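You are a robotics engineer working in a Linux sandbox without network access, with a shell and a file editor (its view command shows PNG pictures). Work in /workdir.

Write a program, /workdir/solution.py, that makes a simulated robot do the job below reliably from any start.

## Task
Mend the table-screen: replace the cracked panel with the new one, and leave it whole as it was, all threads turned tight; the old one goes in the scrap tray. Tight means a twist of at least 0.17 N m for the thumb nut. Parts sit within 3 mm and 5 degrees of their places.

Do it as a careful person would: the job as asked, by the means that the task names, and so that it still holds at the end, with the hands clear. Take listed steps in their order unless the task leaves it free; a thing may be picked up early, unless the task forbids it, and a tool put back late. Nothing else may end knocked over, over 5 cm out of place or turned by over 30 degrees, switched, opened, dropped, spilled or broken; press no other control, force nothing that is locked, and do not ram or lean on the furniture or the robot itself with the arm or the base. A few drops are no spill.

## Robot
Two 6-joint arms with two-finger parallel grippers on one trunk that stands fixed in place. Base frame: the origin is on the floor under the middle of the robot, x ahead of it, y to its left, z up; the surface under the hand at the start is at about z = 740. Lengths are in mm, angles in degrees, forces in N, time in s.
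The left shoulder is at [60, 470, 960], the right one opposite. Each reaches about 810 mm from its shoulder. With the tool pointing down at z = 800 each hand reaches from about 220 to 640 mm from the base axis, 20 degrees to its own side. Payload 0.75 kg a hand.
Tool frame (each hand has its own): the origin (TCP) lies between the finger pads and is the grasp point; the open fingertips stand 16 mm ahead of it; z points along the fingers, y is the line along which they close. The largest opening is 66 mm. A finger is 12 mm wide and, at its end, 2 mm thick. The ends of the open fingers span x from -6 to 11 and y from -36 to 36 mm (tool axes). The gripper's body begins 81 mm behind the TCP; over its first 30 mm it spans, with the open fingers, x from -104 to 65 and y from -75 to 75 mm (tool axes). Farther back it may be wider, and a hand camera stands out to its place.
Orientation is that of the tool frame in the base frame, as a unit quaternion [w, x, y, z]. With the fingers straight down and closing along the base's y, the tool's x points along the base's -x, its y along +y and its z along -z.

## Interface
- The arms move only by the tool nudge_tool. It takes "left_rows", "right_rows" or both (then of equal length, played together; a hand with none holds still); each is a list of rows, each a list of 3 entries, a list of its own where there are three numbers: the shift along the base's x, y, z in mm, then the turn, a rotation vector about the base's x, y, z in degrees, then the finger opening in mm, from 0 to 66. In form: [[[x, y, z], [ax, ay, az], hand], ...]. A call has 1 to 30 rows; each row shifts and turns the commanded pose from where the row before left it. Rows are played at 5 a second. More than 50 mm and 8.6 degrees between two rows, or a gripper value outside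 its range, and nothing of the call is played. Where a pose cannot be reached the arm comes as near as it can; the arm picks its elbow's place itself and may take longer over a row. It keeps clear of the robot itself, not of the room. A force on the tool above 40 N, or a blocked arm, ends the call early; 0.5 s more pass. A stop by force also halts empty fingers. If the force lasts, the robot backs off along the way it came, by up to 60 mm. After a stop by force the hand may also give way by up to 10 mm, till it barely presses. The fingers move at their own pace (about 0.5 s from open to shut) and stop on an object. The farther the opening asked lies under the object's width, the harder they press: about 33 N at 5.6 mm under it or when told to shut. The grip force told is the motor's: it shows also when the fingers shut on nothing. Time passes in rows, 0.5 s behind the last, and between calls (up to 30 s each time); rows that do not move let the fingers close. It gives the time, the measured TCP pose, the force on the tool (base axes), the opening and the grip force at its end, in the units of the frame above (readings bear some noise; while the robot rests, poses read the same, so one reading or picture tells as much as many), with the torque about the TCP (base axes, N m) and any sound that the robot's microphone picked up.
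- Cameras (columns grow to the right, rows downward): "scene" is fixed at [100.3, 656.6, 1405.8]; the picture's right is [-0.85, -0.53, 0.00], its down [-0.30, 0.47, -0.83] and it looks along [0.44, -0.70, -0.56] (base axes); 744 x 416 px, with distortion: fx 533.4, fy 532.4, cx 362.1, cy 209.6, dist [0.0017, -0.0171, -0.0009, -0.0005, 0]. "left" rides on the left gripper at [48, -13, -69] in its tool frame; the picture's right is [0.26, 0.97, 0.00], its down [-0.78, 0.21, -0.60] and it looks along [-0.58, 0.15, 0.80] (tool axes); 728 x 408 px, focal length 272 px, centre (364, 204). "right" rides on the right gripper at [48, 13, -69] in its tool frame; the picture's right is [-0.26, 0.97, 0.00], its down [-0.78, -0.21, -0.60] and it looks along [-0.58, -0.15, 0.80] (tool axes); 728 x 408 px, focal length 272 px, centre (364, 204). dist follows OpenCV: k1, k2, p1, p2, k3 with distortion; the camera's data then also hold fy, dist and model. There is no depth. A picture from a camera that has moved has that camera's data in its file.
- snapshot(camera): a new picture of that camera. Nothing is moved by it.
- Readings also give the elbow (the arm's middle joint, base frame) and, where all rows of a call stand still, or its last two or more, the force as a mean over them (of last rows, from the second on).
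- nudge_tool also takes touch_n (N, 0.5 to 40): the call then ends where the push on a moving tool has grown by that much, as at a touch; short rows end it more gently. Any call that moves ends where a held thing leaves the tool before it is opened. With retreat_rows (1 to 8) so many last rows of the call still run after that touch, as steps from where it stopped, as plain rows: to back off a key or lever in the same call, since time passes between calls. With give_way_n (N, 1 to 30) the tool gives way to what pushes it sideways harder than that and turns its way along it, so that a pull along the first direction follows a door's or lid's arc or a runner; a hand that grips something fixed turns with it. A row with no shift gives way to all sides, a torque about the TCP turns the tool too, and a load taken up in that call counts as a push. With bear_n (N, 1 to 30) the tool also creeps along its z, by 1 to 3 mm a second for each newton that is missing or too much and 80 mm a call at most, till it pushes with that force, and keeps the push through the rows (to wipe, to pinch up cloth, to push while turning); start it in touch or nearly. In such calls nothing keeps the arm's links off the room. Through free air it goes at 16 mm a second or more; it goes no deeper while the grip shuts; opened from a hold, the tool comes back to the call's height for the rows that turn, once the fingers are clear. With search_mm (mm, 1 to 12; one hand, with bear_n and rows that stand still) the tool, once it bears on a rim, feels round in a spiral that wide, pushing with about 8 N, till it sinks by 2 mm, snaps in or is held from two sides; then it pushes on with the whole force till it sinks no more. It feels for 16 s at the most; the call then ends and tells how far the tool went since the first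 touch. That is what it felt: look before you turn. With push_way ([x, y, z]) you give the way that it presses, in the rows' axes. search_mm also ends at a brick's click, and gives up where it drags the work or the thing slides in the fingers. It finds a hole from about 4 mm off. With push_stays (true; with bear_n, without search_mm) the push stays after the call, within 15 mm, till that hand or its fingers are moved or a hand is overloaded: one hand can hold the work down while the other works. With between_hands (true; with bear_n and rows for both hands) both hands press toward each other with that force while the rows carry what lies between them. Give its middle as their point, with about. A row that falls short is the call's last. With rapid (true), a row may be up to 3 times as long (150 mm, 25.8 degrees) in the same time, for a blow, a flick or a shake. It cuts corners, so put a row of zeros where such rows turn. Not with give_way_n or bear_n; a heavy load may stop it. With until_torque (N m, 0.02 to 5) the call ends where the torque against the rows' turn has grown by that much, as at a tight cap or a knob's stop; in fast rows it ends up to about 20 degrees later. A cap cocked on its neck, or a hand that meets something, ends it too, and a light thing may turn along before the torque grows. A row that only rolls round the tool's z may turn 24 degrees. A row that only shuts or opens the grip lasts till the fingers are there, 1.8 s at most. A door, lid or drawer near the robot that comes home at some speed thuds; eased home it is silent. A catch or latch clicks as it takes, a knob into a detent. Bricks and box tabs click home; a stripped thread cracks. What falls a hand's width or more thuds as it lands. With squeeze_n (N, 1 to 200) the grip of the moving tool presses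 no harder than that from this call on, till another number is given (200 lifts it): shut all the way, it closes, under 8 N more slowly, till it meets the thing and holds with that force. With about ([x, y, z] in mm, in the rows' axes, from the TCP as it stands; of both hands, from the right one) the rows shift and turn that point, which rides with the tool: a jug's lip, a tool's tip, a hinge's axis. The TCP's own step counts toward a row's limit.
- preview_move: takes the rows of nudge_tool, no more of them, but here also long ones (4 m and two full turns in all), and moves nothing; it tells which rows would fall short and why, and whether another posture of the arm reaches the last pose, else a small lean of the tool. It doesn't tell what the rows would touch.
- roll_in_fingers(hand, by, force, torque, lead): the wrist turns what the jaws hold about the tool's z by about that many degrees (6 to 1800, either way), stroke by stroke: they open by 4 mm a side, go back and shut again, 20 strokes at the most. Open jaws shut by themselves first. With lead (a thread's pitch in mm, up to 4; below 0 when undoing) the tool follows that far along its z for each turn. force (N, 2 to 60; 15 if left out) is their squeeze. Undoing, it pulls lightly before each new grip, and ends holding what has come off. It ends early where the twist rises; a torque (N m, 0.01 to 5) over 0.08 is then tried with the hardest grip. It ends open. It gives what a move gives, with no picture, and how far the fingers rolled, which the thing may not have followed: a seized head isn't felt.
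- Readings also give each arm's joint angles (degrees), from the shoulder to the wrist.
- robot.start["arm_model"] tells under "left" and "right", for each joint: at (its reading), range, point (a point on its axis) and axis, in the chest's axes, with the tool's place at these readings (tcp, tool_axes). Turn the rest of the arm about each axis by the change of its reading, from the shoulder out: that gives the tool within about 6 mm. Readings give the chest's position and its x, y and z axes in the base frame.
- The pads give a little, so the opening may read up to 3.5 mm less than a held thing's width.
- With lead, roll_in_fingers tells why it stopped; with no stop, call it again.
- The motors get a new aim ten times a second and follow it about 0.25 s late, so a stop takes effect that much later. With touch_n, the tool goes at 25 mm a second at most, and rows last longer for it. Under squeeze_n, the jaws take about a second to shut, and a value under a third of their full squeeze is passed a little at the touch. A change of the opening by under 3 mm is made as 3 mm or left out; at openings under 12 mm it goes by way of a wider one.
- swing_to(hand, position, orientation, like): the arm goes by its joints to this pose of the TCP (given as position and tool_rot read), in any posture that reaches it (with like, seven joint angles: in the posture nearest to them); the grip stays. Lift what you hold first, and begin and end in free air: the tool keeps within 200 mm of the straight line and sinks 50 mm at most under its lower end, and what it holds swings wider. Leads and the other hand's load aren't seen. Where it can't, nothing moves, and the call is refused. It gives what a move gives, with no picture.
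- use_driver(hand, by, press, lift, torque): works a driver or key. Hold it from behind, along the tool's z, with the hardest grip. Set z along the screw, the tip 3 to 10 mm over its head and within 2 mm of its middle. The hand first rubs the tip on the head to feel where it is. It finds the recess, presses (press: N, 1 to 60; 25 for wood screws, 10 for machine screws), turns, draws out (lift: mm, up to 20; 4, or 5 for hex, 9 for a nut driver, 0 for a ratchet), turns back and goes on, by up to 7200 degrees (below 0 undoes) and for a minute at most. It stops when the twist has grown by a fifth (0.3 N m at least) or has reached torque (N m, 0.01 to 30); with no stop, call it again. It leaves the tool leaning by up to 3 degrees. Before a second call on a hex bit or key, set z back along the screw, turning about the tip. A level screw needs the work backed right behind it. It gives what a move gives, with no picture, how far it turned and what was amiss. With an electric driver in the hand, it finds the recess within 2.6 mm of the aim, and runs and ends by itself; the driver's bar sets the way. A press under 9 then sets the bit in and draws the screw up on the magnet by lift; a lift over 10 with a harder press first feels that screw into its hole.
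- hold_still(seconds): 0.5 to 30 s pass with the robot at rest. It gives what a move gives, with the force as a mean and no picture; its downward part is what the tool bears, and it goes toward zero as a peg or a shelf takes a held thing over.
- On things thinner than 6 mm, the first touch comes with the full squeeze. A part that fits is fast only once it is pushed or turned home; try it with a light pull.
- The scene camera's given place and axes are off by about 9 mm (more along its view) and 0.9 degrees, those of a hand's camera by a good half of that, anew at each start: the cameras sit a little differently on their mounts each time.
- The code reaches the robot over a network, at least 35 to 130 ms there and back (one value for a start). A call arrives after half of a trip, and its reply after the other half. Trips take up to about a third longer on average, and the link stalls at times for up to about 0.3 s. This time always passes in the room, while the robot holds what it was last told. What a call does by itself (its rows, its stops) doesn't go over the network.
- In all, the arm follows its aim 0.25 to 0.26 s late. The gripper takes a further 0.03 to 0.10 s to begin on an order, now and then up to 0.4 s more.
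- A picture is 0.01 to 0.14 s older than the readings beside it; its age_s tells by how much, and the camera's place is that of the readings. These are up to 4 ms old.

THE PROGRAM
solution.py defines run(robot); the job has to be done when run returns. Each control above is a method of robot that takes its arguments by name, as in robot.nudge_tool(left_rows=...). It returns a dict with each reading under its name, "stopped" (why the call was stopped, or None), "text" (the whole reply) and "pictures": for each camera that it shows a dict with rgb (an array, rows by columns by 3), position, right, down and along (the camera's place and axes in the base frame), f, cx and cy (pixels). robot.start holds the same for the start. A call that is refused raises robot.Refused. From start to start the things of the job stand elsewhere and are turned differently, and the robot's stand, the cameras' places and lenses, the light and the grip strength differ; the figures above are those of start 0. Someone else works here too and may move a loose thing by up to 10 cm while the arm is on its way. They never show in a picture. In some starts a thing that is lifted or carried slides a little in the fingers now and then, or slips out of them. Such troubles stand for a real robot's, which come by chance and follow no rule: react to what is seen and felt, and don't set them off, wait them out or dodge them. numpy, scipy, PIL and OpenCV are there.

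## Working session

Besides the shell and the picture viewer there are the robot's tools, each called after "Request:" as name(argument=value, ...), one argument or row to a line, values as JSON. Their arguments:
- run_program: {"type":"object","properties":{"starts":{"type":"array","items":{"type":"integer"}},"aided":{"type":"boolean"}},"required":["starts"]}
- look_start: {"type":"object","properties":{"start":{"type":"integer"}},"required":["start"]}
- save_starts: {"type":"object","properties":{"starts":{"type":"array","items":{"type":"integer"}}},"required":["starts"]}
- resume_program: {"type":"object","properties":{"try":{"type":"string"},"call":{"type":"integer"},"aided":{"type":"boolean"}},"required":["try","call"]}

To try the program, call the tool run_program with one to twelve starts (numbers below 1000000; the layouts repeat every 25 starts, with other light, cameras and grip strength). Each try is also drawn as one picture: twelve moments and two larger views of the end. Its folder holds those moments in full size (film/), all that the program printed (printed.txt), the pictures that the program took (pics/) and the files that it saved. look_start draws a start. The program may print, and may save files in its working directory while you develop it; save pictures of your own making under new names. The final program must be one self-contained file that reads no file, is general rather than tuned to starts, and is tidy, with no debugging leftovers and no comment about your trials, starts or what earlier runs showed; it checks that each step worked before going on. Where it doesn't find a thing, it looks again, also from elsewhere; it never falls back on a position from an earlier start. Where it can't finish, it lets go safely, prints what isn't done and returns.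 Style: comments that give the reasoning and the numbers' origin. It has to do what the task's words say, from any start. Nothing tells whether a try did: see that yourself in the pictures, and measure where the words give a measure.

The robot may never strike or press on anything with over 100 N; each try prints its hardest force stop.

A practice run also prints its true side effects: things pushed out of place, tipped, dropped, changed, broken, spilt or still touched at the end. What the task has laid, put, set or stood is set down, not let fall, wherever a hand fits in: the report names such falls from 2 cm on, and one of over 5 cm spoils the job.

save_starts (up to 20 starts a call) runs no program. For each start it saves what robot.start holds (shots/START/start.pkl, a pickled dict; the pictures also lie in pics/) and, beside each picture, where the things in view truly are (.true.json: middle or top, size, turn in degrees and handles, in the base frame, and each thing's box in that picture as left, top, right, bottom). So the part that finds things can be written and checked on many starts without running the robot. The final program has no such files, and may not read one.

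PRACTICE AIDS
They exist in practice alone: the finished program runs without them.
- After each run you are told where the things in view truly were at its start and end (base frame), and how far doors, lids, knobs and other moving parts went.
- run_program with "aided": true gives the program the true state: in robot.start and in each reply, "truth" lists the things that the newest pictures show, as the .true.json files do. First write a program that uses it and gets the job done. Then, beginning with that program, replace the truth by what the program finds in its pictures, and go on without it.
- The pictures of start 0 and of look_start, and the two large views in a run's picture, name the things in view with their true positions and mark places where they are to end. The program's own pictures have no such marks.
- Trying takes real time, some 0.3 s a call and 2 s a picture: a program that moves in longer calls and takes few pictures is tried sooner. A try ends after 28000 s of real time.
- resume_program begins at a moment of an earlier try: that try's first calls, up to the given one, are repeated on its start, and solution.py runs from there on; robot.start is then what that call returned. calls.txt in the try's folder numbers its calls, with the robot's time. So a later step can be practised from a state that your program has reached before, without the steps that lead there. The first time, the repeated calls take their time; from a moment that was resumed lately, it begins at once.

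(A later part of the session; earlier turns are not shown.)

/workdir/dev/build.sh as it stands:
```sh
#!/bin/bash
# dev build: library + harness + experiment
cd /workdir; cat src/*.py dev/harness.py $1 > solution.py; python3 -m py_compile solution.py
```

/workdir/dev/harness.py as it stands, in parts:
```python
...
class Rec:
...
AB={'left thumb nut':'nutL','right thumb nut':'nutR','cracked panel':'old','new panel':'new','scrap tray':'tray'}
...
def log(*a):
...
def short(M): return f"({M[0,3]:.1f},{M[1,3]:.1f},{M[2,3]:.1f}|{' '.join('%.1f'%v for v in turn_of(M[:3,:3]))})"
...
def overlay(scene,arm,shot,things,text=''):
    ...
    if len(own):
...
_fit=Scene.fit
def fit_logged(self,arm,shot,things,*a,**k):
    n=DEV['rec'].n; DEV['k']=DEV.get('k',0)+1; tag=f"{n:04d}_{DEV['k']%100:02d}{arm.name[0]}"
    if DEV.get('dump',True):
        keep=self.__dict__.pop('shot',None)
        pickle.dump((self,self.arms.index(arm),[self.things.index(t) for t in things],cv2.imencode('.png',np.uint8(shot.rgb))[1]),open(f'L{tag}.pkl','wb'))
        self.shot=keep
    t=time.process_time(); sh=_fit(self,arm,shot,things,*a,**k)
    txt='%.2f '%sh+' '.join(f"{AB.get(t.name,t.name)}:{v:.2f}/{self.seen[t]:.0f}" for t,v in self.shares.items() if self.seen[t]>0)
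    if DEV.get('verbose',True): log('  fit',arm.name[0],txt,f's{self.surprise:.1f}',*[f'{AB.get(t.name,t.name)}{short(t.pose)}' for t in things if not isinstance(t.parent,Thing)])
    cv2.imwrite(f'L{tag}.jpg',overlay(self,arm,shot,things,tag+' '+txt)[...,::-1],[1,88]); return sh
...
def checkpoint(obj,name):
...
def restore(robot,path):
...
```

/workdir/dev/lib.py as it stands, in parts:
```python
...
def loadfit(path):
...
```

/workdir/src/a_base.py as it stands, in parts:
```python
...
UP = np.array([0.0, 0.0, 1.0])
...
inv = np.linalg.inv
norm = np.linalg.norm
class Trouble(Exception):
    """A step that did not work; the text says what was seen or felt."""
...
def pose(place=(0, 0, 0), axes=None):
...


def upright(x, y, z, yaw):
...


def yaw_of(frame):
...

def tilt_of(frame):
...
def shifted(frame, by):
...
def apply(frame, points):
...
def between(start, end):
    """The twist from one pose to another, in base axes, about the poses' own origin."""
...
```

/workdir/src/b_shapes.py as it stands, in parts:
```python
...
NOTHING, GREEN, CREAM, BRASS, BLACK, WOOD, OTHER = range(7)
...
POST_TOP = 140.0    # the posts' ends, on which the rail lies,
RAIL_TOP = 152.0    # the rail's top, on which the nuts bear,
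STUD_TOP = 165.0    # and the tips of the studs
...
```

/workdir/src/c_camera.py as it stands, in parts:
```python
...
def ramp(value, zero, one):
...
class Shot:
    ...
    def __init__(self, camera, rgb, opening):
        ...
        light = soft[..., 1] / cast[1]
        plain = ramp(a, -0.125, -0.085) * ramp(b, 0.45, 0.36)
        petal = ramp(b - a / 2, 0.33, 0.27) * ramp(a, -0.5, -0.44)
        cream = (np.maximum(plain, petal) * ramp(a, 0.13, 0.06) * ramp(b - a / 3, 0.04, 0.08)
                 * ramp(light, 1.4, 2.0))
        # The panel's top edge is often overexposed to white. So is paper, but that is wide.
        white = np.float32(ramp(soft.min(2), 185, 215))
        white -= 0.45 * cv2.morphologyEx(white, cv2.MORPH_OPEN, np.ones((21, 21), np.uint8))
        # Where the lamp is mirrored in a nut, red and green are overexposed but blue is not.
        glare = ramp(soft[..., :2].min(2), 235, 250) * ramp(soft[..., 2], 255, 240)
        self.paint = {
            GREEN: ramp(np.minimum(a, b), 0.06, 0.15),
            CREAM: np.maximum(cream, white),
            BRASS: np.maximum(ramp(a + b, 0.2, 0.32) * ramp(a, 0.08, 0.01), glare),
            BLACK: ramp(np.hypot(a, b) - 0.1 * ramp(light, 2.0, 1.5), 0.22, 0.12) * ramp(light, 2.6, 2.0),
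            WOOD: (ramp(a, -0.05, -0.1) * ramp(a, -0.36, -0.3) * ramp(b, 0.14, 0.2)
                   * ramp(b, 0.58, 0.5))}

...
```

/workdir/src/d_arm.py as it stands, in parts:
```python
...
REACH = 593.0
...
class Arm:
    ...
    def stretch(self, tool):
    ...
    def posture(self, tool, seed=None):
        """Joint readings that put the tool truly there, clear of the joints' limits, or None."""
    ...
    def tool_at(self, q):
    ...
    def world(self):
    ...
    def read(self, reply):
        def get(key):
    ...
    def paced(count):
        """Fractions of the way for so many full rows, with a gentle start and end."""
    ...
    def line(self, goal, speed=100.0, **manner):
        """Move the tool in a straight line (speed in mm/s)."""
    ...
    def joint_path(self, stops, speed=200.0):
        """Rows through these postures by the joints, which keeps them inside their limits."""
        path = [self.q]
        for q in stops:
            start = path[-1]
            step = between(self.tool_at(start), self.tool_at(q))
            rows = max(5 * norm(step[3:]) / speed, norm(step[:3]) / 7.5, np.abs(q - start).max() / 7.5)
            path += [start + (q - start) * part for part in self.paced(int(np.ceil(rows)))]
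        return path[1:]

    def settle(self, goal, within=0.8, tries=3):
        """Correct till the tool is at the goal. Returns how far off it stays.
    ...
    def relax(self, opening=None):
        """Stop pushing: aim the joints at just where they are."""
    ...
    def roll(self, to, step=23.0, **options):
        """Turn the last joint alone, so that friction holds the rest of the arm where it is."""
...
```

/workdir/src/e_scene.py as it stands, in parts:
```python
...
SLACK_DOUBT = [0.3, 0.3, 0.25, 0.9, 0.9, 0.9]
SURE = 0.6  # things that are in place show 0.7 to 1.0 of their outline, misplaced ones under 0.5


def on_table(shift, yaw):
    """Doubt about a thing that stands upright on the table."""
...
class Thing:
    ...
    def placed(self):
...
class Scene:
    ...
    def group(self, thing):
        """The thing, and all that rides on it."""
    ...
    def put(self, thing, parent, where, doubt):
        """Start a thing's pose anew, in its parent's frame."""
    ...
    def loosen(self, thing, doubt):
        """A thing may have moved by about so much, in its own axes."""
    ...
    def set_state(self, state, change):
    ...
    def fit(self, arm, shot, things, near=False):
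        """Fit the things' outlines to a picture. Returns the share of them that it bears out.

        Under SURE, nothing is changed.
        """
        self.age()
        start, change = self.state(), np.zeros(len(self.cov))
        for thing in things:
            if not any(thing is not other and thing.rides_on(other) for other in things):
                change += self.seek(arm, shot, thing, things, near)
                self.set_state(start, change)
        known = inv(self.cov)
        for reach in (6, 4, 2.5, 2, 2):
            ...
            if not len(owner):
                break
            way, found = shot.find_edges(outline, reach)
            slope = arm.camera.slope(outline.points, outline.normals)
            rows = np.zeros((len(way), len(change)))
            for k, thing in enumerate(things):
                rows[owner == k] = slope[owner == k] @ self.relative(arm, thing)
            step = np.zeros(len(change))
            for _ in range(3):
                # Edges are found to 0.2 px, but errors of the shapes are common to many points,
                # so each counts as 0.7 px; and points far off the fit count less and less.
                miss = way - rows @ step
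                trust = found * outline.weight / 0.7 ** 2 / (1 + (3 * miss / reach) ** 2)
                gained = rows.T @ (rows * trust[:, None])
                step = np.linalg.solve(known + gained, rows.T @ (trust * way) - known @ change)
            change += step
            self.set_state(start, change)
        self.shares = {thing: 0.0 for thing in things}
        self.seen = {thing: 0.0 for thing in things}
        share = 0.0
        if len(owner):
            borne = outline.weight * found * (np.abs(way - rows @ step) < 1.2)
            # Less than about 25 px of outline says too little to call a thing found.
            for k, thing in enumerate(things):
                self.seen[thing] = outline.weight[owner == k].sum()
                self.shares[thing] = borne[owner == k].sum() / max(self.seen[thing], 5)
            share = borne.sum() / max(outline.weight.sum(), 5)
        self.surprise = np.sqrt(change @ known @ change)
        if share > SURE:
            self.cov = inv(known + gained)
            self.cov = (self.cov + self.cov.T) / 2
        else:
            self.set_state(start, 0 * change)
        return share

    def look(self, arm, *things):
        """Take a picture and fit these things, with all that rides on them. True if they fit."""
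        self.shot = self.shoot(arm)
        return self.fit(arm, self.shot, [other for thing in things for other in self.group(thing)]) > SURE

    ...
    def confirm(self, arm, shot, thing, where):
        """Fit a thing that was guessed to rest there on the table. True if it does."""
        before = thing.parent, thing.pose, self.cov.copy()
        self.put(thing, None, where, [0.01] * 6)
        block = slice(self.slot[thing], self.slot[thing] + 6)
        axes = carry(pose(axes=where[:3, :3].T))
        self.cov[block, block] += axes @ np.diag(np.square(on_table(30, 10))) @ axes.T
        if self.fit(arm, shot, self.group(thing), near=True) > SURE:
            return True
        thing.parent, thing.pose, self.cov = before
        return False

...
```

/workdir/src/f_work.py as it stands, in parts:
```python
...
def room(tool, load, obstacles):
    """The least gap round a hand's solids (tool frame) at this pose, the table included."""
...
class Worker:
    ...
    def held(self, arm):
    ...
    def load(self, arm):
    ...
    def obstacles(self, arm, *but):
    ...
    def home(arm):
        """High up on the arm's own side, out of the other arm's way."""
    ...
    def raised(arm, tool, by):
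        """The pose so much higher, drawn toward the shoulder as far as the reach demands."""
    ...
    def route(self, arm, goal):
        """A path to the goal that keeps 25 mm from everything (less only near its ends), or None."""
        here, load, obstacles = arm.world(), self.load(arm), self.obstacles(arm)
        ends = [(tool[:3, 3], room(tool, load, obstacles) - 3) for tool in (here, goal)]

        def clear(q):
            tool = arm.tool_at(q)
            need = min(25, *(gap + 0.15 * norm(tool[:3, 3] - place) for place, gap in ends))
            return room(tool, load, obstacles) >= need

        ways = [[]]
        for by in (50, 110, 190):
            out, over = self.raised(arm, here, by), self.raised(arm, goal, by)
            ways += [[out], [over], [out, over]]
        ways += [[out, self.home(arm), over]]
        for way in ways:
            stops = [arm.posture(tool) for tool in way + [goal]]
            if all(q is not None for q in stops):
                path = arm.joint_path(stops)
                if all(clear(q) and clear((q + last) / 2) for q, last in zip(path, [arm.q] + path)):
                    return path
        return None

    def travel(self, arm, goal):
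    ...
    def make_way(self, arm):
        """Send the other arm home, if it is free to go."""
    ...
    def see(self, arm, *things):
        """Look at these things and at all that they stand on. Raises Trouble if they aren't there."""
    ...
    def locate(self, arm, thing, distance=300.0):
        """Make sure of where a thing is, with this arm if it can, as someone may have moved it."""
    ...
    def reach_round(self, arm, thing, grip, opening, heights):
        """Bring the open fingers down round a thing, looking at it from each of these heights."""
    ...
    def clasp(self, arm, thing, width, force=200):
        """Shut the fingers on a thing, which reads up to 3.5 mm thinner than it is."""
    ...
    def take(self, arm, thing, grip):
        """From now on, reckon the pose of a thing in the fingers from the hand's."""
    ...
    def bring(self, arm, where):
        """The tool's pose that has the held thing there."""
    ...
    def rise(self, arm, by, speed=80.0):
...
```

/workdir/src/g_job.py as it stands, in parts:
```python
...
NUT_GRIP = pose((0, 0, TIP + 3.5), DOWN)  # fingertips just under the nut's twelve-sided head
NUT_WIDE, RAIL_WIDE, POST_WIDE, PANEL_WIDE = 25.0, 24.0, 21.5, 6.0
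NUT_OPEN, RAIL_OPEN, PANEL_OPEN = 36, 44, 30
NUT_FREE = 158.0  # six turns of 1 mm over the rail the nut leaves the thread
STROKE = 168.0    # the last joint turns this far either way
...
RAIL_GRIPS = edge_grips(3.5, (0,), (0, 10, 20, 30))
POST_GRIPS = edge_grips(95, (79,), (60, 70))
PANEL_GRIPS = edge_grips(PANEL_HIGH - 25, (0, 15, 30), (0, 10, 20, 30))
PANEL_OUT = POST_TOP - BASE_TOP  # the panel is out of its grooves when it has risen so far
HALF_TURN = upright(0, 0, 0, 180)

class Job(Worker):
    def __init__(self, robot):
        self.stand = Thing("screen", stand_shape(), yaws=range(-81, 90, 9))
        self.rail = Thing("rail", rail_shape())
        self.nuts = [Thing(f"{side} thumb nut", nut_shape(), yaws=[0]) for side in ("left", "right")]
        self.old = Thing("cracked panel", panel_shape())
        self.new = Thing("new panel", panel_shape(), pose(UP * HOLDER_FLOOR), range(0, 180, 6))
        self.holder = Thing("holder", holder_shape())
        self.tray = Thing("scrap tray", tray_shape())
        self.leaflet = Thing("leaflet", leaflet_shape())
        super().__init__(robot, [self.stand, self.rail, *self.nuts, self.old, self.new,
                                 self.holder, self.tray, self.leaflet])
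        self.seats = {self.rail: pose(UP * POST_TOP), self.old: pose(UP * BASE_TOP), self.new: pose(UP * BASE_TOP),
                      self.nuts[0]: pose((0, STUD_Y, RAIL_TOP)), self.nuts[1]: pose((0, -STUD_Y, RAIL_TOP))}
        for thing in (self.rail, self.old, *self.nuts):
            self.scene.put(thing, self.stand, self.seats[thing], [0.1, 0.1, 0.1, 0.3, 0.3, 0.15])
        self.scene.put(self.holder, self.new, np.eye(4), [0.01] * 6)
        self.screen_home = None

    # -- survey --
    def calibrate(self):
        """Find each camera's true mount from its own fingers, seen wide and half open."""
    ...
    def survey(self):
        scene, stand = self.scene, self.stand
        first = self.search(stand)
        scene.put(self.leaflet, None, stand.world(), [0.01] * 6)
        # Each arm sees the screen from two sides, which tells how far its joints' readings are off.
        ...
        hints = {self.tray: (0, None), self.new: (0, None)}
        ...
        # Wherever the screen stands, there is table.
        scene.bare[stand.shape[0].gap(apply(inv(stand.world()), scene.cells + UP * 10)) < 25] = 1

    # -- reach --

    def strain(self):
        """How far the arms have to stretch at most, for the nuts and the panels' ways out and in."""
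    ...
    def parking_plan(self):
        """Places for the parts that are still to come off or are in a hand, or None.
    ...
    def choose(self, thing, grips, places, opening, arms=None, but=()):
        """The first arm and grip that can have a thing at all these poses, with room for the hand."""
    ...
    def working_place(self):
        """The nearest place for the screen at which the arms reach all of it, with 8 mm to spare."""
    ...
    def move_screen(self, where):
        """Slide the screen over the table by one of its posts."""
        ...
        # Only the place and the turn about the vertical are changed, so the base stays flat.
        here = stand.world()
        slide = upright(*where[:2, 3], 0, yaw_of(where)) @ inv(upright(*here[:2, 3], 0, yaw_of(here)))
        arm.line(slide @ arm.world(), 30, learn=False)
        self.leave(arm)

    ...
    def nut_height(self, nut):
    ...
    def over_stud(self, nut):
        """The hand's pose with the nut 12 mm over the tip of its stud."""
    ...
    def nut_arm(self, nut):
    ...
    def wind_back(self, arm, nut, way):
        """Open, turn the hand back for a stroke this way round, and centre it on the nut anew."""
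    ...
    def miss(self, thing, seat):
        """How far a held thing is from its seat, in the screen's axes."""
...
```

Request:
run_program(
  starts=[0,1,3],
  aided=true,
)

```text
start 0: the program ran to its end; ended at 85 s after 37 calls; force stops 0; side effects: none; picture: runs/020_start0/film.png
truly, at the start (base frame, mm): new panel middle [382.0, 222.0, 807.0], turned -23.0 degrees; crest rail middle [440.0, 45.0, 894.0], turned -90.0 degrees; thumb nut middle [440.0, 133.0, 899.0], turned -90.0 degrees; thumb nut middle [440.0, -43.0, 899.0], turned -90.0 degrees; cracked panel middle [440.0, 45.0, 819.0], turned -90.0 degrees; scrap tray top [397.0, -201.0, 744.0], turned -91.0 degrees; scrap tray middle [397.0, -201.0, 755.0], turned -91.0 degrees; table screen stand middle [440.0, 45.0, 822.0], turned -90.0 degrees; slotted holder middle [382.0, 222.0, 755.0], turned -23.0 degrees; table screen leaflet middle [614.0, 115.0, 873.0], turned -90.0 degrees
truly, at the end (base frame, mm): new panel middle [382.0, 222.0, 807.0], turned -23.0 degrees; crest rail middle [440.0, 45.0, 894.0], turned -90.0 degrees; thumb nut middle [440.0, 133.0, 899.0], turned -90.0 degrees; thumb nut middle [440.0, -43.0, 899.0], turned -90.0 degrees; cracked panel middle [440.0, 45.0, 819.0], turned -90.0 degrees; table screen stand middle [440.0, 45.0, 822.0], turned -90.0 degrees; slotted holder middle [382.0, 222.0, 755.0], turned -23.0 degrees; table screen leaflet middle [614.0, 115.0, 873.0], turned -90.0 degrees; scrap tray middle [397.0, -201.0, 755.0], turned -91.0 degrees; red t-shirt middle [383.0, 550.0, 770.0], its own corners (two of the hem, then the upper outer ends) [[306.0, 571.0, 742.0], [372.0, 521.0, 745.0], [371.0, 464.0, 741.0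], [328.0, 639.0, 741.0]], the middle of its top edge [482.0, 525.0, 749.0], 18% lying open
CRASH Trouble('the right arm has no free way to [436. -94. 865.]')

start 1: the program ran to its end; ended at 109 s after 35 calls; force stops 0; side effects: none; picture: runs/020_start1/film.png
truly, at the start (base frame, mm): new panel middle [454.0, 308.0, 807.0], turned 10.0 degrees; crest rail middle [490.0, 95.0, 894.0], turned -90.0 degrees; thumb nut middle [490.0, 183.0, 899.0], turned -90.0 degrees; thumb nut middle [490.0, 7.0, 899.0], turned -90.0 degrees; cracked panel middle [490.0, 95.0, 819.0], turned -90.0 degrees; scrap tray top [421.0, -149.0, 744.0], turned -90.0 degrees; table screen stand middle [490.0, 95.0, 822.0], turned -90.0 degrees; slotted holder middle [454.0, 308.0, 755.0], turned 10.0 degrees; scrap tray middle [421.0, -149.0, 755.0], turned -90.0 degrees; table screen leaflet middle [693.0, 169.0, 873.0], turned -98.0 degrees
truly, at the end (base frame, mm): new panel middle [454.0, 308.0, 807.0], turned 10.0 degrees; crest rail middle [490.0, 95.0, 894.0], turned -90.0 degrees; thumb nut middle [490.0, 183.0, 899.0], turned -90.0 degrees; thumb nut middle [490.0, 7.0, 899.0], turned -90.0 degrees; cracked panel middle [490.0, 95.0, 819.0], turned -90.0 degrees; table screen stand middle [490.0, 95.0, 822.0], turned -90.0 degrees; scrap tray middle [421.0, -149.0, 755.0], turned -90.0 degrees; slotted holder middle [454.0, 308.0, 755.0], turned 10.0 degrees; table screen leaflet middle [693.0, 169.0, 873.0], turned -98.0 degrees
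CRASH Trouble('the right arm has no free way to [488. -41. 865.]')

start 3: the program ran to its end; ended at 85 s after 37 calls; force stops 0; side effects: none; picture: runs/020_start3/film.png
truly, at the start (base frame, mm): new panel middle [341.0, 151.0, 807.0], turned 12.0 degrees; crest rail middle [440.0, -55.0, 894.0], turned -90.0 degrees; thumb nut middle [440.0, 33.0, 899.0], turned -90.0 degrees; thumb nut middle [440.0, -143.0, 899.0], turned -90.0 degrees; cracked panel middle [440.0, -55.0, 819.0], turned -90.0 degrees; scrap tray top [369.0, -302.0, 744.0], turned -91.0 degrees; slotted holder middle [341.0, 151.0, 755.0], turned 12.0 degrees; table screen stand middle [440.0, -55.0, 822.0], turned -90.0 degrees; scrap tray middle [369.0, -302.0, 755.0], turned -91.0 degrees; table screen leaflet middle [614.0, 15.0, 873.0], turned -90.0 degrees
truly, at the end (base frame, mm): new panel middle [341.0, 151.0, 807.0], turned 12.0 degrees; crest rail middle [440.0, -55.0, 894.0], turned -90.0 degrees; thumb nut middle [440.0, 33.0, 899.0], turned -90.0 degrees; thumb nut middle [440.0, -143.0, 899.0], turned -90.0 degrees; cracked panel middle [440.0, -55.0, 819.0], turned -90.0 degrees; scrap tray top [369.0, -302.0, 744.0], turned -91.0 degrees; table screen stand middle [440.0, -55.0, 822.0], turned -90.0 degrees; slotted holder middle [341.0, 151.0, 755.0], turned 12.0 degrees; table screen leaflet middle [614.0, 15.0, 873.0], turned -90.0 degrees; red t-shirt middle [383.0, 450.0, 770.0], its own corners (two of the hem, then the upper outer ends) [[306.0, 471.0, 742.0], [372.0, 421.0, 745.0], [371.0, 364.0, 741.0], [328.0, 539.0, 741.0]], the middle of its top edge [482.0, 425.0, 749.0], 18% lying open; scrap tray middle [369.0, -302.0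, 755.0], turned -91.0 degrees
CRASH Trouble('the right arm has no free way to [ 443. -188.  865.]')
```

```bash
cd /workdir; grep -v "^  File\|^    " runs/020_start0/log.txt | cut -c1-190; cat > /tmp/b.py <<'E'
exec(open('/workdir/dev/lib.py').read())
f=sorted(glob.glob('/workdir/runs/020_start0/L*.pkl'))[-1]
sc,arm,shot,things=loadfit(f)
job=restore(None,'/workdir/runs/020_start0/ck_survey.pkl')
job.arms[1].q=arm.q; arm=job.arms[1]; arm.width=44; job.arms[0].q=sc.arms[0].q
st=job.stand
a,g=job.choose(st,POST_GRIPS,[st.world()],44,[arm])
for h in (0,30,50,80,120):
    t=st.world()@g@pose(-UP*h); print(h,short(t),room(t,job.load(arm),job.obstacles(arm)),arm.posture(t),arm.stretch(t))
print(arm.q,arm.limits.T)
E
python3 /tmp/b.py
```

```text
[16 23s]   fit r 0.90 screen:0.96/53 rail:0.81/50 nutL:0.97/5 nutR:0.88/15 old:0.97/22 s1.3 screen(435.7,28.5,740.0|0.0 0.0 -4.4)
[18 30s]   fit r 0.93 screen:0.99/52 rail:0.79/37 nutL:0.88/10 nutR:0.97/20 old:1.00/17 s2.0 screen(439.1,40.6,740.0|0.0 0.0 -0.4)
[20 36s]   fit r 0.94 screen:0.98/36 rail:0.92/50 nutL:0.86/13 nutR:0.86/18 old:1.00/21 s0.8 screen(438.4,41.6,740.0|-0.0 -0.0 -0.3)
[23 47s]   fit l 0.83 screen:0.86/59 rail:0.62/27 nutL:0.91/23 nutR:0.73/11 old:0.97/18 s2.1 screen(437.3,42.7,740.0|-0.0 -0.0 -0.2)
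[25 54s]   fit l 0.84 screen:0.88/41 rail:0.72/52 nutL:0.85/16 nutR:0.94/8 old:1.00/21 s1.9 screen(436.8,43.4,740.0|-0.0 -0.0 -0.5)
[30 66s]   fit r 1.00 tray:1.00/27 s1.4 tray(395.9,-202.7,739.9|0.0 -0.0 178.6)
[33 73s]   fit l 0.88 new:0.88/61 s0.9 new(380.6,221.0,748.0|-0.0 -0.0 67.0)
[33 73s] EST screen(437.6,43.5,740.1|-0.0 -0.0 -0.5) new panel(380.6,221.0,748.0|-0.0 -0.0 67.0) scrap tray(395.9,-202.9,739.9|0.0 -0.0 178.6)
[33 73s] [ 1.73  0.47 -0.6  -3.56  0.08 -1.04] [ 0.55  0.02  0.16 -1.66  0.39 -4.96]
[33 73s] CHECKPOINT survey
[33 73s] work at (427.6,33.5,740.1|0.0 0.0 -0.5)
[36 83s]   fit r 0.89 screen:0.99/57 rail:0.80/59 nutL:0.93/5 nutR:0.79/19 old:0.97/25 s0.8 screen(436.9,43.5,740.1|-0.0 -0.0 -0.5)
[37 85s] Traceback (most recent call last):
solmod.Trouble: the right arm has no free way to [436. -94. 865.]

0 (436.8,-50.6,839.8|-91.2 -90.4 -52.6) 11.299999999999997 [32.73 39.74 95.32 90.94 45.72 59.2 ] 449.40191529461305
30 (436.6,-76.6,854.8|-91.2 -90.4 -52.6) 11.299999999999942 [29.89 35.91 99.29 89.09 47.71 58.95] 435.080136708721
50 (436.4,-93.9,864.8|-91.2 -90.4 -52.6) 15.604251009960967 [ 27.89  33.44 101.61  87.62  49.13  59.03] 426.4385316593954
80 (436.2,-119.9,879.8|-91.2 -90.4 -52.6) 40.0 [ 24.74  29.86 104.64  85.12  51.39  59.47] 414.9487500545506
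120 (435.9,-154.5,899.8|-91.2 -90.4 -52.6) 40.0 [ 20.28  25.38 107.8   81.39  54.76  60.51] 402.60732360765326
[ 65.7   30.74  56.7  -15.    78.33  42.9 ] [[-175. -104.    2. -175. -105. -175.]
 [ 175.   70.  178.  175.  126.  175.]]
```

```bash
cd /workdir; python3 - <<'E'
s=open('src/f_work.py').read()
a='''        ways = [[]]
        for by in (50, 110, 190):
            out, over = self.raised(arm, here, by), self.raised(arm, goal, by)
            ways += [[out], [over], [out, over]]
        ways += [[out, self.home(arm), over]]
'''
b='''        ways = [[]]
        for by in (50, 110, 190):
            # A hand that leans far leaves and arrives along its fingers.
            out, over = ([tool @ pose(-UP * 50), self.raised(arm, tool @ pose(-UP * 50), by)]
                         if tilt_of(tool) > 45 else [self.raised(arm, tool, by)] for tool in (here, goal))
            ways += [out, over[::-1], out + over[::-1]]
        ways += [out + [self.home(arm)] + over[::-1]]
'''
assert a in s
open('src/f_work.py','w').write(s.replace(a,b))
E
cat >> /tmp/b.py <<'E'
t=time.time(); p=job.route(arm,st.world()@g@pose(-UP*50)); print(time.time()-t, p and [short(arm.tool_at(q)) for q in p[::4]])
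E
python3 /tmp/b.py | tail -1; dev/build.sh dev/e6.py
```

```text
0.269761323928833 ['(334.7,8.2,1007.0|-38.5 155.9 2.3)', '(340.9,-21.1,964.1|-16.7 175.6 17.0)', '(348.6,-46.4,942.7|-14.9 -164.1 -30.0)', '(368.6,-70.9,937.5|-46.2 -141.5 -40.3)', '(404.9,-104.2,939.4|-74.7 -113.0 -48.5)', '(436.1,-137.2,939.8|-91.2 -90.4 -52.6)', '(436.1,-137.2,889.8|-91.2 -90.4 -52.6)', '(436.4,-93.9,864.8|-91.2 -90.4 -52.6)']
```

Request:
run_program(
  starts=[0,1,3],
  aided=true,
)

```text
start 0: the program ran to its end; ended at 212 s after 100 calls; force stops 0; side effects: screen nut0 is still touched; picture: runs/021_start0/film.png
truly, at the start (base frame, mm): new panel middle [382.0, 222.0, 807.0], turned -23.0 degrees; crest rail middle [440.0, 45.0, 894.0], turned -90.0 degrees; thumb nut middle [440.0, 133.0, 899.0], turned -90.0 degrees; thumb nut middle [440.0, -43.0, 899.0], turned -90.0 degrees; cracked panel middle [440.0, 45.0, 819.0], turned -90.0 degrees; scrap tray top [397.0, -201.0, 744.0], turned -91.0 degrees; scrap tray middle [397.0, -201.0, 755.0], turned -91.0 degrees; table screen stand middle [440.0, 45.0, 822.0], turned -90.0 degrees; slotted holder middle [382.0, 222.0, 755.0], turned -23.0 degrees; table screen leaflet middle [614.0, 115.0, 873.0], turned -90.0 degrees
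truly, at the end (base frame, mm): new panel middle [382.0, 222.0, 807.0], turned -23.0 degrees; crest rail middle [433.0, 35.0, 894.0], turned -91.0 degrees; thumb nut middle [435.0, 122.0, 921.0], turned 77.0 degrees; thumb nut middle [432.0, -53.0, 899.0], turned -91.0 degrees; cracked panel middle [434.0, 35.0, 819.0], turned -91.0 degrees; scrap tray top [397.0, -201.0, 744.0], turned -91.0 degrees; table screen stand middle [433.0, 35.0, 822.0], turned -91.0 degrees; table screen leaflet middle [614.0, 115.0, 873.0], turned -90.0 degrees; slotted holder middle [382.0, 222.0, 755.0], turned -23.0 degrees; scrap tray middle [397.0, -201.0, 755.0], turned -91.0 degrees
CRASH Trouble('the left arm has no free way to [320. 110. 804.]')

start 1: the program ran to its end; ended at 257 s after 103 calls; force stops 0; side effects: screen stand was pushed out of place; screen nut0 is still touched; picture: runs/021_start1/film.png
truly, at the start (base frame, mm): new panel middle [454.0, 308.0, 807.0], turned 10.0 degrees; crest rail middle [490.0, 95.0, 894.0], turned -90.0 degrees; thumb nut middle [490.0, 183.0, 899.0], turned -90.0 degrees; thumb nut middle [490.0, 7.0, 899.0], turned -90.0 degrees; cracked panel middle [490.0, 95.0, 819.0], turned -90.0 degrees; scrap tray top [421.0, -149.0, 744.0], turned -90.0 degrees; table screen stand middle [490.0, 95.0, 822.0], turned -90.0 degrees; slotted holder middle [454.0, 308.0, 755.0], turned 10.0 degrees; scrap tray middle [421.0, -149.0, 755.0], turned -90.0 degrees; table screen leaflet middle [693.0, 169.0, 873.0], turned -98.0 degrees
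truly, at the end (base frame, mm): new panel middle [454.0, 308.0, 807.0], turned 10.0 degrees; crest rail middle [387.0, 90.0, 894.0], turned -92.0 degrees; thumb nut middle [390.0, 178.0, 925.0], turned 59.0 degrees; thumb nut middle [384.0, 2.0, 899.0], turned -92.0 degrees; cracked panel middle [387.0, 90.0, 819.0], turned -92.0 degrees; scrap tray top [421.0, -149.0, 744.0], turned -90.0 degrees; table screen stand middle [387.0, 90.0, 822.0], turned -92.0 degrees; slotted holder middle [454.0, 308.0, 755.0], turned 10.0 degrees; table screen leaflet middle [693.0, 169.0, 873.0], turned -98.0 degrees; scrap tray middle [421.0, -149.0, 755.0], turned -90.0 degrees
CRASH Trouble('the left arm has no free way to [320. 380. 804.]')

start 3: the program ran to its end; ended at 228 s after 110 calls; force stops 0; side effects: screen nut0 is still touched; picture: runs/021_start3/film.png
truly, at the start (base frame, mm): new panel middle [341.0, 151.0, 807.0], turned 12.0 degrees; crest rail middle [440.0, -55.0, 894.0], turned -90.0 degrees; thumb nut middle [440.0, 33.0, 899.0], turned -90.0 degrees; thumb nut middle [440.0, -143.0, 899.0], turned -90.0 degrees; cracked panel middle [440.0, -55.0, 819.0], turned -90.0 degrees; scrap tray top [369.0, -302.0, 744.0], turned -91.0 degrees; slotted holder middle [341.0, 151.0, 755.0], turned 12.0 degrees; table screen stand middle [440.0, -55.0, 822.0], turned -90.0 degrees; scrap tray middle [369.0, -302.0, 755.0], turned -91.0 degrees; table screen leaflet middle [614.0, 15.0, 873.0], turned -90.0 degrees
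truly, at the end (base frame, mm): new panel middle [341.0, 151.0, 807.0], turned 12.0 degrees; crest rail middle [433.0, -45.0, 894.0], turned -91.0 degrees; thumb nut middle [434.0, 43.0, 927.0], turned 91.0 degrees; thumb nut middle [432.0, -133.0, 899.0], turned -91.0 degrees; cracked panel middle [433.0, -46.0, 819.0], turned -91.0 degrees; scrap tray top [369.0, -302.0, 744.0], turned -91.0 degrees; table screen stand middle [433.0, -45.0, 822.0], turned -91.0 degrees; table screen leaflet middle [614.0, 15.0, 873.0], turned -90.0 degrees; slotted holder middle [341.0, 151.0, 755.0], turned 12.0 degrees; scrap tray middle [369.0, -302.0, 755.0], turned -91.0 degrees; red t-shirt middle [383.0, 450.0, 770.0], its own corners (two of the hem, then the upper outer ends) [[306.0, 471.0, 742.0], [372.0, 421.0, 745.0], [371.0, 364.0, 741.0], [328.0, 539.0, 741.0]], the middle of its top edge [482.0, 425.0, 749.0], 18% lying open
CRASH Trouble('the left arm has no free way to [331.  30. 803.]')
```

```bash
cd /workdir; python3 - <<'E'
def sub(f,a,b):
    s=open(f).read(); assert s.count(a)==1,(f,a,s.count(a)); open(f,'w').write(s.replace(a,b))
sub('src/f_work.py','gap + 0.15 * norm(tool[:3, 3] - place)','gap + 0.15 * norm((tool[:3, 3] - place) * [1, 1, 0.1])')
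sub('src/f_work.py','(less only near its ends)','(less only over its ends)')
sub('src/d_arm.py','''            step = between(self.tool_at(start), self.tool_at(q))
            rows = max(5 * norm(step[3:]) / speed, norm(step[:3]) / 7.5, np.abs(q - start).max() / 7.5)
            path += [start + (q - start) * part for part in self.paced(int(np.ceil(rows)))]
''','''            here = self.tool_at(start)
            step = between(here, self.tool_at(q))
            rows = max(5 * norm(step[3:]) / speed, norm(step[:3]) / 7.5, np.abs(q - start).max() / 7.5)
            for part in self.paced(int(np.ceil(rows))):
                path.append(start + (q - start) * part)
                # Where the hand doesn't turn, it is mostly close to something, and goes straight.
                straight = None if norm(step[:3]) > 1 else self.posture(shifted(here, part * step[3:]), path[-1])
                if straight is not None:
                    path[-1] = straight
''')
s=open('src/g_job.py').read()
s=s.rstrip()+'''

    # -- nuts, going on --

    def fetch_nut(self, nut):
        arm = self.nut_arm(nut)
        self.locate(arm, nut, 220)
        where = nut.pose = upright(*nut.pose[:3, 3], 0)
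        grips = [upright(0, 0, 0, yaw) @ NUT_GRIP for yaw in (0, 45, -45, 90, -90, 135, -135, 180)]
        arm, grip = self.choose(nut, grips, [where, shifted(where, UP * 60)], RAIL_OPEN, [arm])
        self.reach_round(arm, nut, grip, RAIL_OPEN, (45, 20))
        self.clasp(arm, nut, NUT_WIDE)
        self.take(arm, nut, grip)
        nut.pose = pose(nut.pose[:3, 3], inv(NUT_GRIP)[:3, :3])
        self.rise(arm, 40)

    def start_nut(self, arm):
        """Slip the held nut over the tip of its stud, and give it a first turn under light pressure."""
        nut, stand = self.held(arm), self.stand

        def over(height):
            place = apply(stand.world() @ self.seats[nut], UP * (height - RAIL_TOP))
            return self.bring(arm, upright(*place, yaw_of(nut.world())))

        self.make_way(arm)
        self.travel(arm, self.over_stud(nut))
        self.scene.loosen(stand, on_table(2, 1))
        self.scene.loosen(nut, [1, 1, 0, 1, 1, 1])
        self.see(arm, nut, stand)
        arm.roll(-arm.spin * STROKE)
        self.see(arm, nut, stand)
        for attempt in range(6):
            arm.settle(over(STUD_TOP + 4), 0.8, 2)
            self.see(arm, nut, stand)
            log('hover', self.miss(nut, self.seats[nut]))
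            arm.settle(over(STUD_TOP + 4), 0.5, 4)
            log('settled', self.miss(nut, self.seats[nut]))
            arm.line(over(NUT_FREE - 5), 12, learn=False, ease=False)
            log('lowered', self.miss(nut, self.seats[nut]))
            self.scene.loosen(stand, on_table(0.7, 0.5))
            self.scene.loosen(nut, [1, 1, 0, 0.3, 0.3, 1])
            self.see(arm, nut, stand)
            log('seen', self.miss(nut, self.seats[nut]))
            if self.nut_height(nut) < STUD_TOP - 3:
                break
        else:
            raise Trouble(f"the {nut.name} doesn't go onto its stud")
        arm.roll(arm.spin * STROKE)
        log('turned', self.miss(nut, self.seats[nut]), arm.twist)
        arm.relax()
        self.scene.put(nut, stand, shifted(self.seats[nut], UP * 5), [0.1, 0.1, 0.1, 0.3, 0.3, 2])

    def screw_down(self, nut):
        arm = self.nut_arm(nut)
        for count in range(14):
            self.wind_back(arm, nut, arm.spin)
            height = self.nut_height(nut)
            log('stroke', count, '%.2f' % height, short(self.stand.pose))
            if height < RAIL_TOP + 1.6:
                raise SystemError('near the seat')
            self.clasp(arm, nut, NUT_WIDE, 12)
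            if height > NUT_FREE - 0.5:
                arm.line(shifted(arm.world(), -UP * 6), 20, learn=False, ease=False)
            arm.roll(arm.spin * STROKE)
            if height > NUT_FREE - 0.5:
                arm.relax()

    # -- the order of the work --

    def next_step(self):
        """What is due now, judged by where the parts are: a method and its arguments, or None."""
        stand, rail, old, new = self.stand, self.rail, self.old, self.new
        if not self.surveyed:
            return self.survey,
        for arm in self.arms:
            thing = self.held(arm)
            if thing is old:
                return self.scrap_old, arm
            if thing is new:
                return self.set_in, arm, PANEL_OUT
            if thing is rail and new.parent is stand:
                return self.set_in, arm, RAIL_OUT
            if thing in self.nuts and new.parent is rail.parent is stand:
                return self.start_nut, arm
            if thing is not None:
                return self.park, arm
        loose = [nut for nut in self.nuts if nut not in self.tight]
        if loose and self.strain() > REACH - 1:
            return self.draw_near,
        if old.parent is stand:
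            for nut in self.nuts:
                if nut.parent is stand:
                    return (self.draw_near,) if self.parking_plan() is None else (self.unscrew, nut)
            return (self.lift_rail,) if rail.parent is stand else (self.pull_old,)
        if new.parent is not stand:
            return self.fetch, new, PANEL_GRIPS, PANEL_OPEN, PANEL_WIDE, PANEL_OUT
        if rail.parent is not stand:
            return self.fetch, rail, RAIL_GRIPS, RAIL_OPEN, RAIL_WIDE, RAIL_OUT
        for nut in loose:
            return (self.screw_down if nut.parent is stand else self.fetch_nut), nut
        away = between(self.screen_home, stand.world())
        if norm(away[3:]) > 25 or norm(away[:3]) > 10:
            return self.move_screen, self.screen_home
        return None

    def draw_near(self):
        self.move_screen(self.working_place())
'''
s=s.replace("        self.screen_home = None\n","        self.screen_home, self.surveyed, self.tight = None, False, set()\n")
s=s.replace("scene.cells + UP * 10)) < 25] = 1\n","scene.cells + UP * 10)) < 25] = 1\n        self.surveyed = True\n")
s=s.replace("HALF_TURN =","RAIL_OUT = STUD_TOP - POST_TOP   # and the rail off the studs\nHALF_TURN =")
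open('src/g_job.py','w').write(s)
E
cat > dev/e7.py <<'E'

def report(job):
    log('EST',*[f"{AB.get(t.name,t.name)}{short(t.world())}" for t in job.scene.things if t.placed() and t.parent is None and t.name not in('leaflet','holder')])
def begin(robot):
    if robot.start.get('time',0)>0:
        job=restore(robot,open('/workdir/dev/resume.txt').read().strip())
        job.__dict__.setdefault('surveyed',True); job.__dict__.setdefault('tight',set())
    else:
        robot=DEV['rec']=Rec(robot); job=Job(robot); job.calibrate()
    return job
def exp(robot):
    job=begin(robot)
    for k in range(60):
        step=job.next_step()
        if step is None: break
        checkpoint(job,f"{DEV['rec'].n}"); log('STEP',step[0].__name__,*[getattr(a,'name','') for a in step[1:]])
        try: step[0](*step[1:])
        except SystemError: checkpoint(job,f"{DEV['rec'].n}"); raise
    report(job)
E
dev/build.sh dev/e7.py; grep CHECK runs/021_start0/log.txt; echo /workdir/runs/021_start0/ck_offl.pkl > dev/resume.txt;  grep -A8 "work at" runs/021_start1/log.txt | cut -c1-200
```

```text
[33 75s] CHECKPOINT survey
[47 106s] CHECKPOINT moved
[100 212s] CHECKPOINT offl
[31 73s] work at (369.7,96.7,740.0|0.0 0.0 0.3)
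[34 110s]   fit r 0.97 screen:0.99/66 rail:0.94/56 nutL:0.96/9 nutR:0.95/16 old:1.00/26 s0.5 screen(489.1,96.0,740.0|0.0 -0.0 0.1)
[38 122s]   fit r 0.99 screen:0.97/17 rail:1.00/8 nutR:1.00/12 s1.4 screen(488.0,96.2,740.0|0.1 -0.0 0.9)
[48 140s]   fit r 0.95 screen:0.96/20 rail:0.88/8 nutR:1.00/8 s0.8 screen(384.1,91.9,740.0|0.0 0.0 -1.2)
[48 140s] CHECKPOINT moved
[51 151s]   fit l 0.98 screen:0.96/60 rail:1.00/58 nutL:0.96/13 nutR:1.00/9 old:0.97/25 s0.6 screen(384.5,91.7,740.1|0.0 0.0 -1.9)
[54 156s]   fit l 0.95 screen:0.99/35 rail:0.92/53 nutL:0.88/33 old:1.00/37 s1.2 screen(385.3,91.3,740.1|0.0 0.0 -2.0)
[58 162s]   fit l 0.78 screen:0.72/54 rail:0.94/43 nutL:0.49/37 old:1.00/37 s1.2 screen(386.2,91.0,740.2|-0.0 0.0 -2.0)
[58 162s] stroke 0 151.82 (386.2,91.0,740.2|-0.0 0.0 -2.0)
```

Request:
resume_program(
  try="runs/021_start0",
  call=100,
  aided=true,
)

```text
start 0: the program ran to its end; ended at 238 s after 8 calls; force stops 0; side effects: none; picture: runs/022_start0/film.png
truly, at the start (base frame, mm): new panel middle [382.0, 222.0, 807.0], turned -23.0 degrees; crest rail middle [440.0, 45.0, 894.0], turned -90.0 degrees; thumb nut middle [440.0, 133.0, 899.0], turned -90.0 degrees; thumb nut middle [440.0, -43.0, 899.0], turned -90.0 degrees; cracked panel middle [440.0, 45.0, 819.0], turned -90.0 degrees; scrap tray top [397.0, -201.0, 744.0], turned -91.0 degrees; scrap tray middle [397.0, -201.0, 755.0], turned -91.0 degrees; table screen stand middle [440.0, 45.0, 822.0], turned -90.0 degrees; slotted holder middle [382.0, 222.0, 755.0], turned -23.0 degrees; table screen leaflet middle [614.0, 115.0, 873.0], turned -90.0 degrees
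truly, at the end (base frame, mm): new panel middle [382.0, 222.0, 807.0], turned -23.0 degrees; crest rail middle [433.0, 35.0, 894.0], turned -91.0 degrees; thumb nut middle [324.0, 107.0, 747.0], turned 132.0 degrees; thumb nut middle [432.0, -53.0, 899.0], turned -91.0 degrees; cracked panel middle [434.0, 35.0, 819.0], turned -91.0 degrees; scrap tray top [397.0, -201.0, 744.0], turned -91.0 degrees; table screen stand middle [433.0, 35.0, 822.0], turned -91.0 degrees; slotted holder middle [382.0, 222.0, 755.0], turned -23.0 degrees; table screen leaflet middle [614.0, 115.0, 873.0], turned -90.0 degrees; scrap tray middle [397.0, -201.0, 755.0], turned -91.0 degrees
CRASH Trouble("the left thumb nut isn't seen where it should be")
```

```bash
cd /workdir; d=$(ls -d runs/*_start0* | tail -1); echo $d; grep -v "^  File\|^    \|CHECKP" $d/log.txt | cut -c1-190 | grep -v "stroke\|fit . 0.[89].*nut.*old" | tail -60
```

```text
runs/022_start0
[100 212s] STEP park left
[100 212s] park at (320.0,110.0,740.0|0.0 0.0 180.0)
[104 234s] touch at (322.2,107.2,739.7|-0.7 0.7 179.7)
[108 238s]   fit l 0.55 nutL:0.55/34 s0.5 nutL(322.2,107.2,740.0|0.0 0.0 179.7)
[108 238s] Traceback (most recent call last):
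solmod.Trouble: the left thumb nut isn't seen where it should be
```

```bash
cd /workdir; cat > dev/showfit.py <<'E'
exec(open('/workdir/dev/lib.py').read())
# usage: showfit.py paint zoom files...
paint=globals()[sys.argv[1]]; rows=[]
DEV['verbose']=False; DEV['dump']=False; os.chdir('/tmp')
for f in sys.argv[2:]:
    sc,arm,shot,things=loadfit(f if f[0]=='/' else '/workdir/'+f)
    sh=_fit(sc,arm,shot,things); print(f,'%.2f'%sh,{AB.get(t.name,t.name):(round(v,2),round(sc.seen[t])) for t,v in sc.shares.items()})
    rows.append(np.hstack([overlay(sc,arm,shot,things,f[-30:])[...,::-1],cv2.cvtColor(np.uint8(255*shot.paint[paint]),cv2.COLOR_GRAY2BGR)]))
cv2.imwrite('/tmp/g.png',np.vstack(rows))
E
python3 dev/showfit.py BRASS runs/022_start0/L0108*.pkl runs/021_start1/L0058*.pkl
```

```text
runs/022_start0/L0108_01l.pkl 0.55 {'nutL': (np.float64(0.55), 34)}
runs/021_start1/L0058_12l.pkl 0.78 {'screen': (np.float64(0.72), 54), 'rail': (np.float64(0.94), 43), 'nutL': (np.float64(0.49), 37), 'nutR': (np.float64(0.0), 0), 'old': (np.float64(1.0), 37)}
```

View /tmp/g.png

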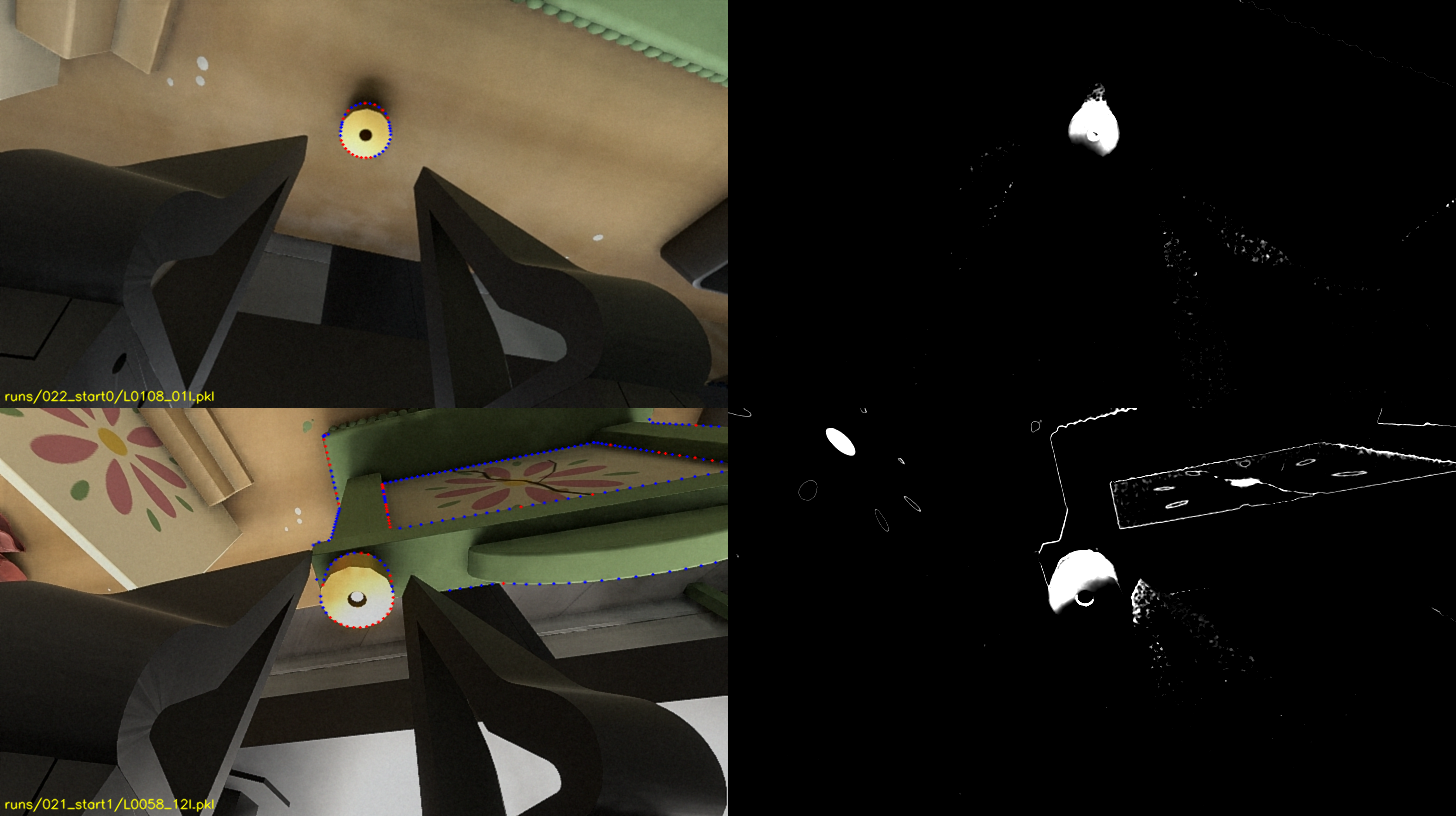

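```bash
cd /workdir; python3 - <<'E'
def sub(f,a,b):
    s=open(f).read(); assert s.count(a)==1,(f,a,s.count(a)); open(f,'w').write(s.replace(a,b))
sub('src/c_camera.py','''        # Where the lamp is mirrored in a nut, red and green are overexposed but blue is not.
        glare = ramp(soft[..., :2].min(2), 235, 250) * ramp(soft[..., 2], 255, 240)
''','''        # Where the lamp is mirrored in a nut, its top shades from bright yellow into white.
        brass = np.float32(ramp(a + b, 0.2, 0.32) * ramp(a, 0.08, 0.01))
        bright = np.float32(ramp((soft / soft.max((0, 1)))[..., :2].min(2), 0.78, 0.86))
        glare = cv2.erode(np.minimum(brass, bright), np.ones((3, 3), np.uint8))
        for _ in range(45):
            glare = np.minimum(cv2.dilate(glare, np.ones((3, 3), np.uint8)), bright)
''')
sub('src/c_camera.py','np.maximum(ramp(a + b, 0.2, 0.32) * ramp(a, 0.08, 0.01), glare)','np.maximum(brass, glare)')
sub('src/e_scene.py','''SURE = 0.6  # things that are in place show 0.7 to 1.0 of their outline, misplaced ones under 0.5
''','''# Things that are in place show 0.7 to 1.0 of their outline, misplaced ones under 0.5. A nut on the
# table may show less, as its shadow has its colour, but nothing else there could pass for it.
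SURE, SURE_OF_NUT = 0.6, 0.45
''')
sub('src/e_scene.py','''        if share > SURE:
            self.cov''','''        fits = share > (SURE_OF_NUT if all(thing.shape[0].paint == BRASS for thing in things) else SURE)
        if fits:
            self.cov''')
sub('src/e_scene.py','''            self.set_state(start, 0 * change)
        return share''','''            self.set_state(start, 0 * change)
        self.share = share
        return fits''')
sub('src/e_scene.py','''Returns the share of them that it bears out.

        Under SURE, nothing is changed.
        """''','''If it doesn't bear them out, nothing is changed."""''')
sub('src/e_scene.py',"for other in self.group(thing)]) > SURE","for other in self.group(thing)])")
sub('src/e_scene.py',"near=True) > SURE:","near=True):")
sub('dev/harness.py',"txt='%.2f '%sh+","txt=('%.2f ' if sh else 'FAIL %.2f ')%self.share+")
sub('dev/showfit.py',"'%.2f'%sh","'%.2f'%sc.share")
sub('src/g_job.py','''        here = stand.world()
        slide = upright(*where[:2, 3], 0, yaw_of(where)) @ inv(upright(*here[:2, 3], 0, yaw_of(here)))
        arm.line(slide @ arm.world(), 30, learn=False)
''','''        for _ in range(3):
            here = stand.world()
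            slide = upright(*where[:2, 3], 0, yaw_of(where)) @ inv(upright(*here[:2, 3], 0, yaw_of(here)))
            # The screen's drag holds the soft arm back, so it is aimed 6 mm beyond.
            way = (where - here)[:3, 3] * [1, 1, 0]
            if norm(way) < 4:
                break
            arm.line(shifted(slide @ arm.world(), 6 * way / norm(way)), 30, learn=False)
            self.scene.loosen(stand, on_table(1, 2))
            self.see(arm, stand)
            log('slid', short(stand.world()))
''')
E
python3 dev/showfit.py BRASS runs/022_start0/L0108*.pkl runs/021_start1/L0058*.pkl runs/019_start3/L0113*.pkl; dev/build.sh dev/e7.py
```

```text
runs/022_start0/L0108_01l.pkl 0.80 {'nutL': (np.float64(0.8), 34)}
runs/021_start1/L0058_12l.pkl 0.85 {'screen': (np.float64(0.69), 54), 'rail': (np.float64(0.94), 43), 'nutL': (np.float64(0.81), 37), 'nutR': (np.float64(0.0), 0), 'old': (np.float64(1.0), 37)}
runs/019_start3/L0113_21l.pkl 0.83 {'nutL': (np.float64(0.83), 35)}
```

Request:
resume_program(
  try="runs/021_start0",
  call=100,
  aided=true,
)

```text
start 0: the program ran to its end; ended at 438 s after 99 calls; force stops 0; side effects: screen cracked is still touched; picture: runs/023_start0/film.png
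truly, at the start (base frame, mm): new panel middle [382.0, 222.0, 807.0], turned -23.0 degrees; crest rail middle [440.0, 45.0, 894.0], turned -90.0 degrees; thumb nut middle [440.0, 133.0, 899.0], turned -90.0 degrees; thumb nut middle [440.0, -43.0, 899.0], turned -90.0 degrees; cracked panel middle [440.0, 45.0, 819.0], turned -90.0 degrees; scrap tray top [397.0, -201.0, 744.0], turned -91.0 degrees; scrap tray middle [397.0, -201.0, 755.0], turned -91.0 degrees; table screen stand middle [440.0, 45.0, 822.0], turned -90.0 degrees; slotted holder middle [382.0, 222.0, 755.0], turned -23.0 degrees; table screen leaflet middle [614.0, 115.0, 873.0], turned -90.0 degrees
truly, at the end (base frame, mm): new panel middle [382.0, 222.0, 807.0], turned -23.0 degrees; crest rail middle [275.0, 24.0, 754.0], turned -89.0 degrees; thumb nut middle [325.0, 107.0, 747.0], turned 132.0 degrees; thumb nut middle [324.0, -60.0, 747.0], turned 44.0 degrees; cracked panel middle [434.0, 32.0, 948.0], turned -90.0 degrees; table screen stand middle [434.0, 32.0, 822.0], turned -90.0 degrees; table screen leaflet middle [614.0, 115.0, 873.0], turned -90.0 degrees; scrap tray middle [397.0, -201.0, 755.0], turned -91.0 degrees; slotted holder middle [382.0, 222.0, 755.0], turned -23.0 degrees
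CRASH Trouble('the hand has no room over the scrap tray')
```

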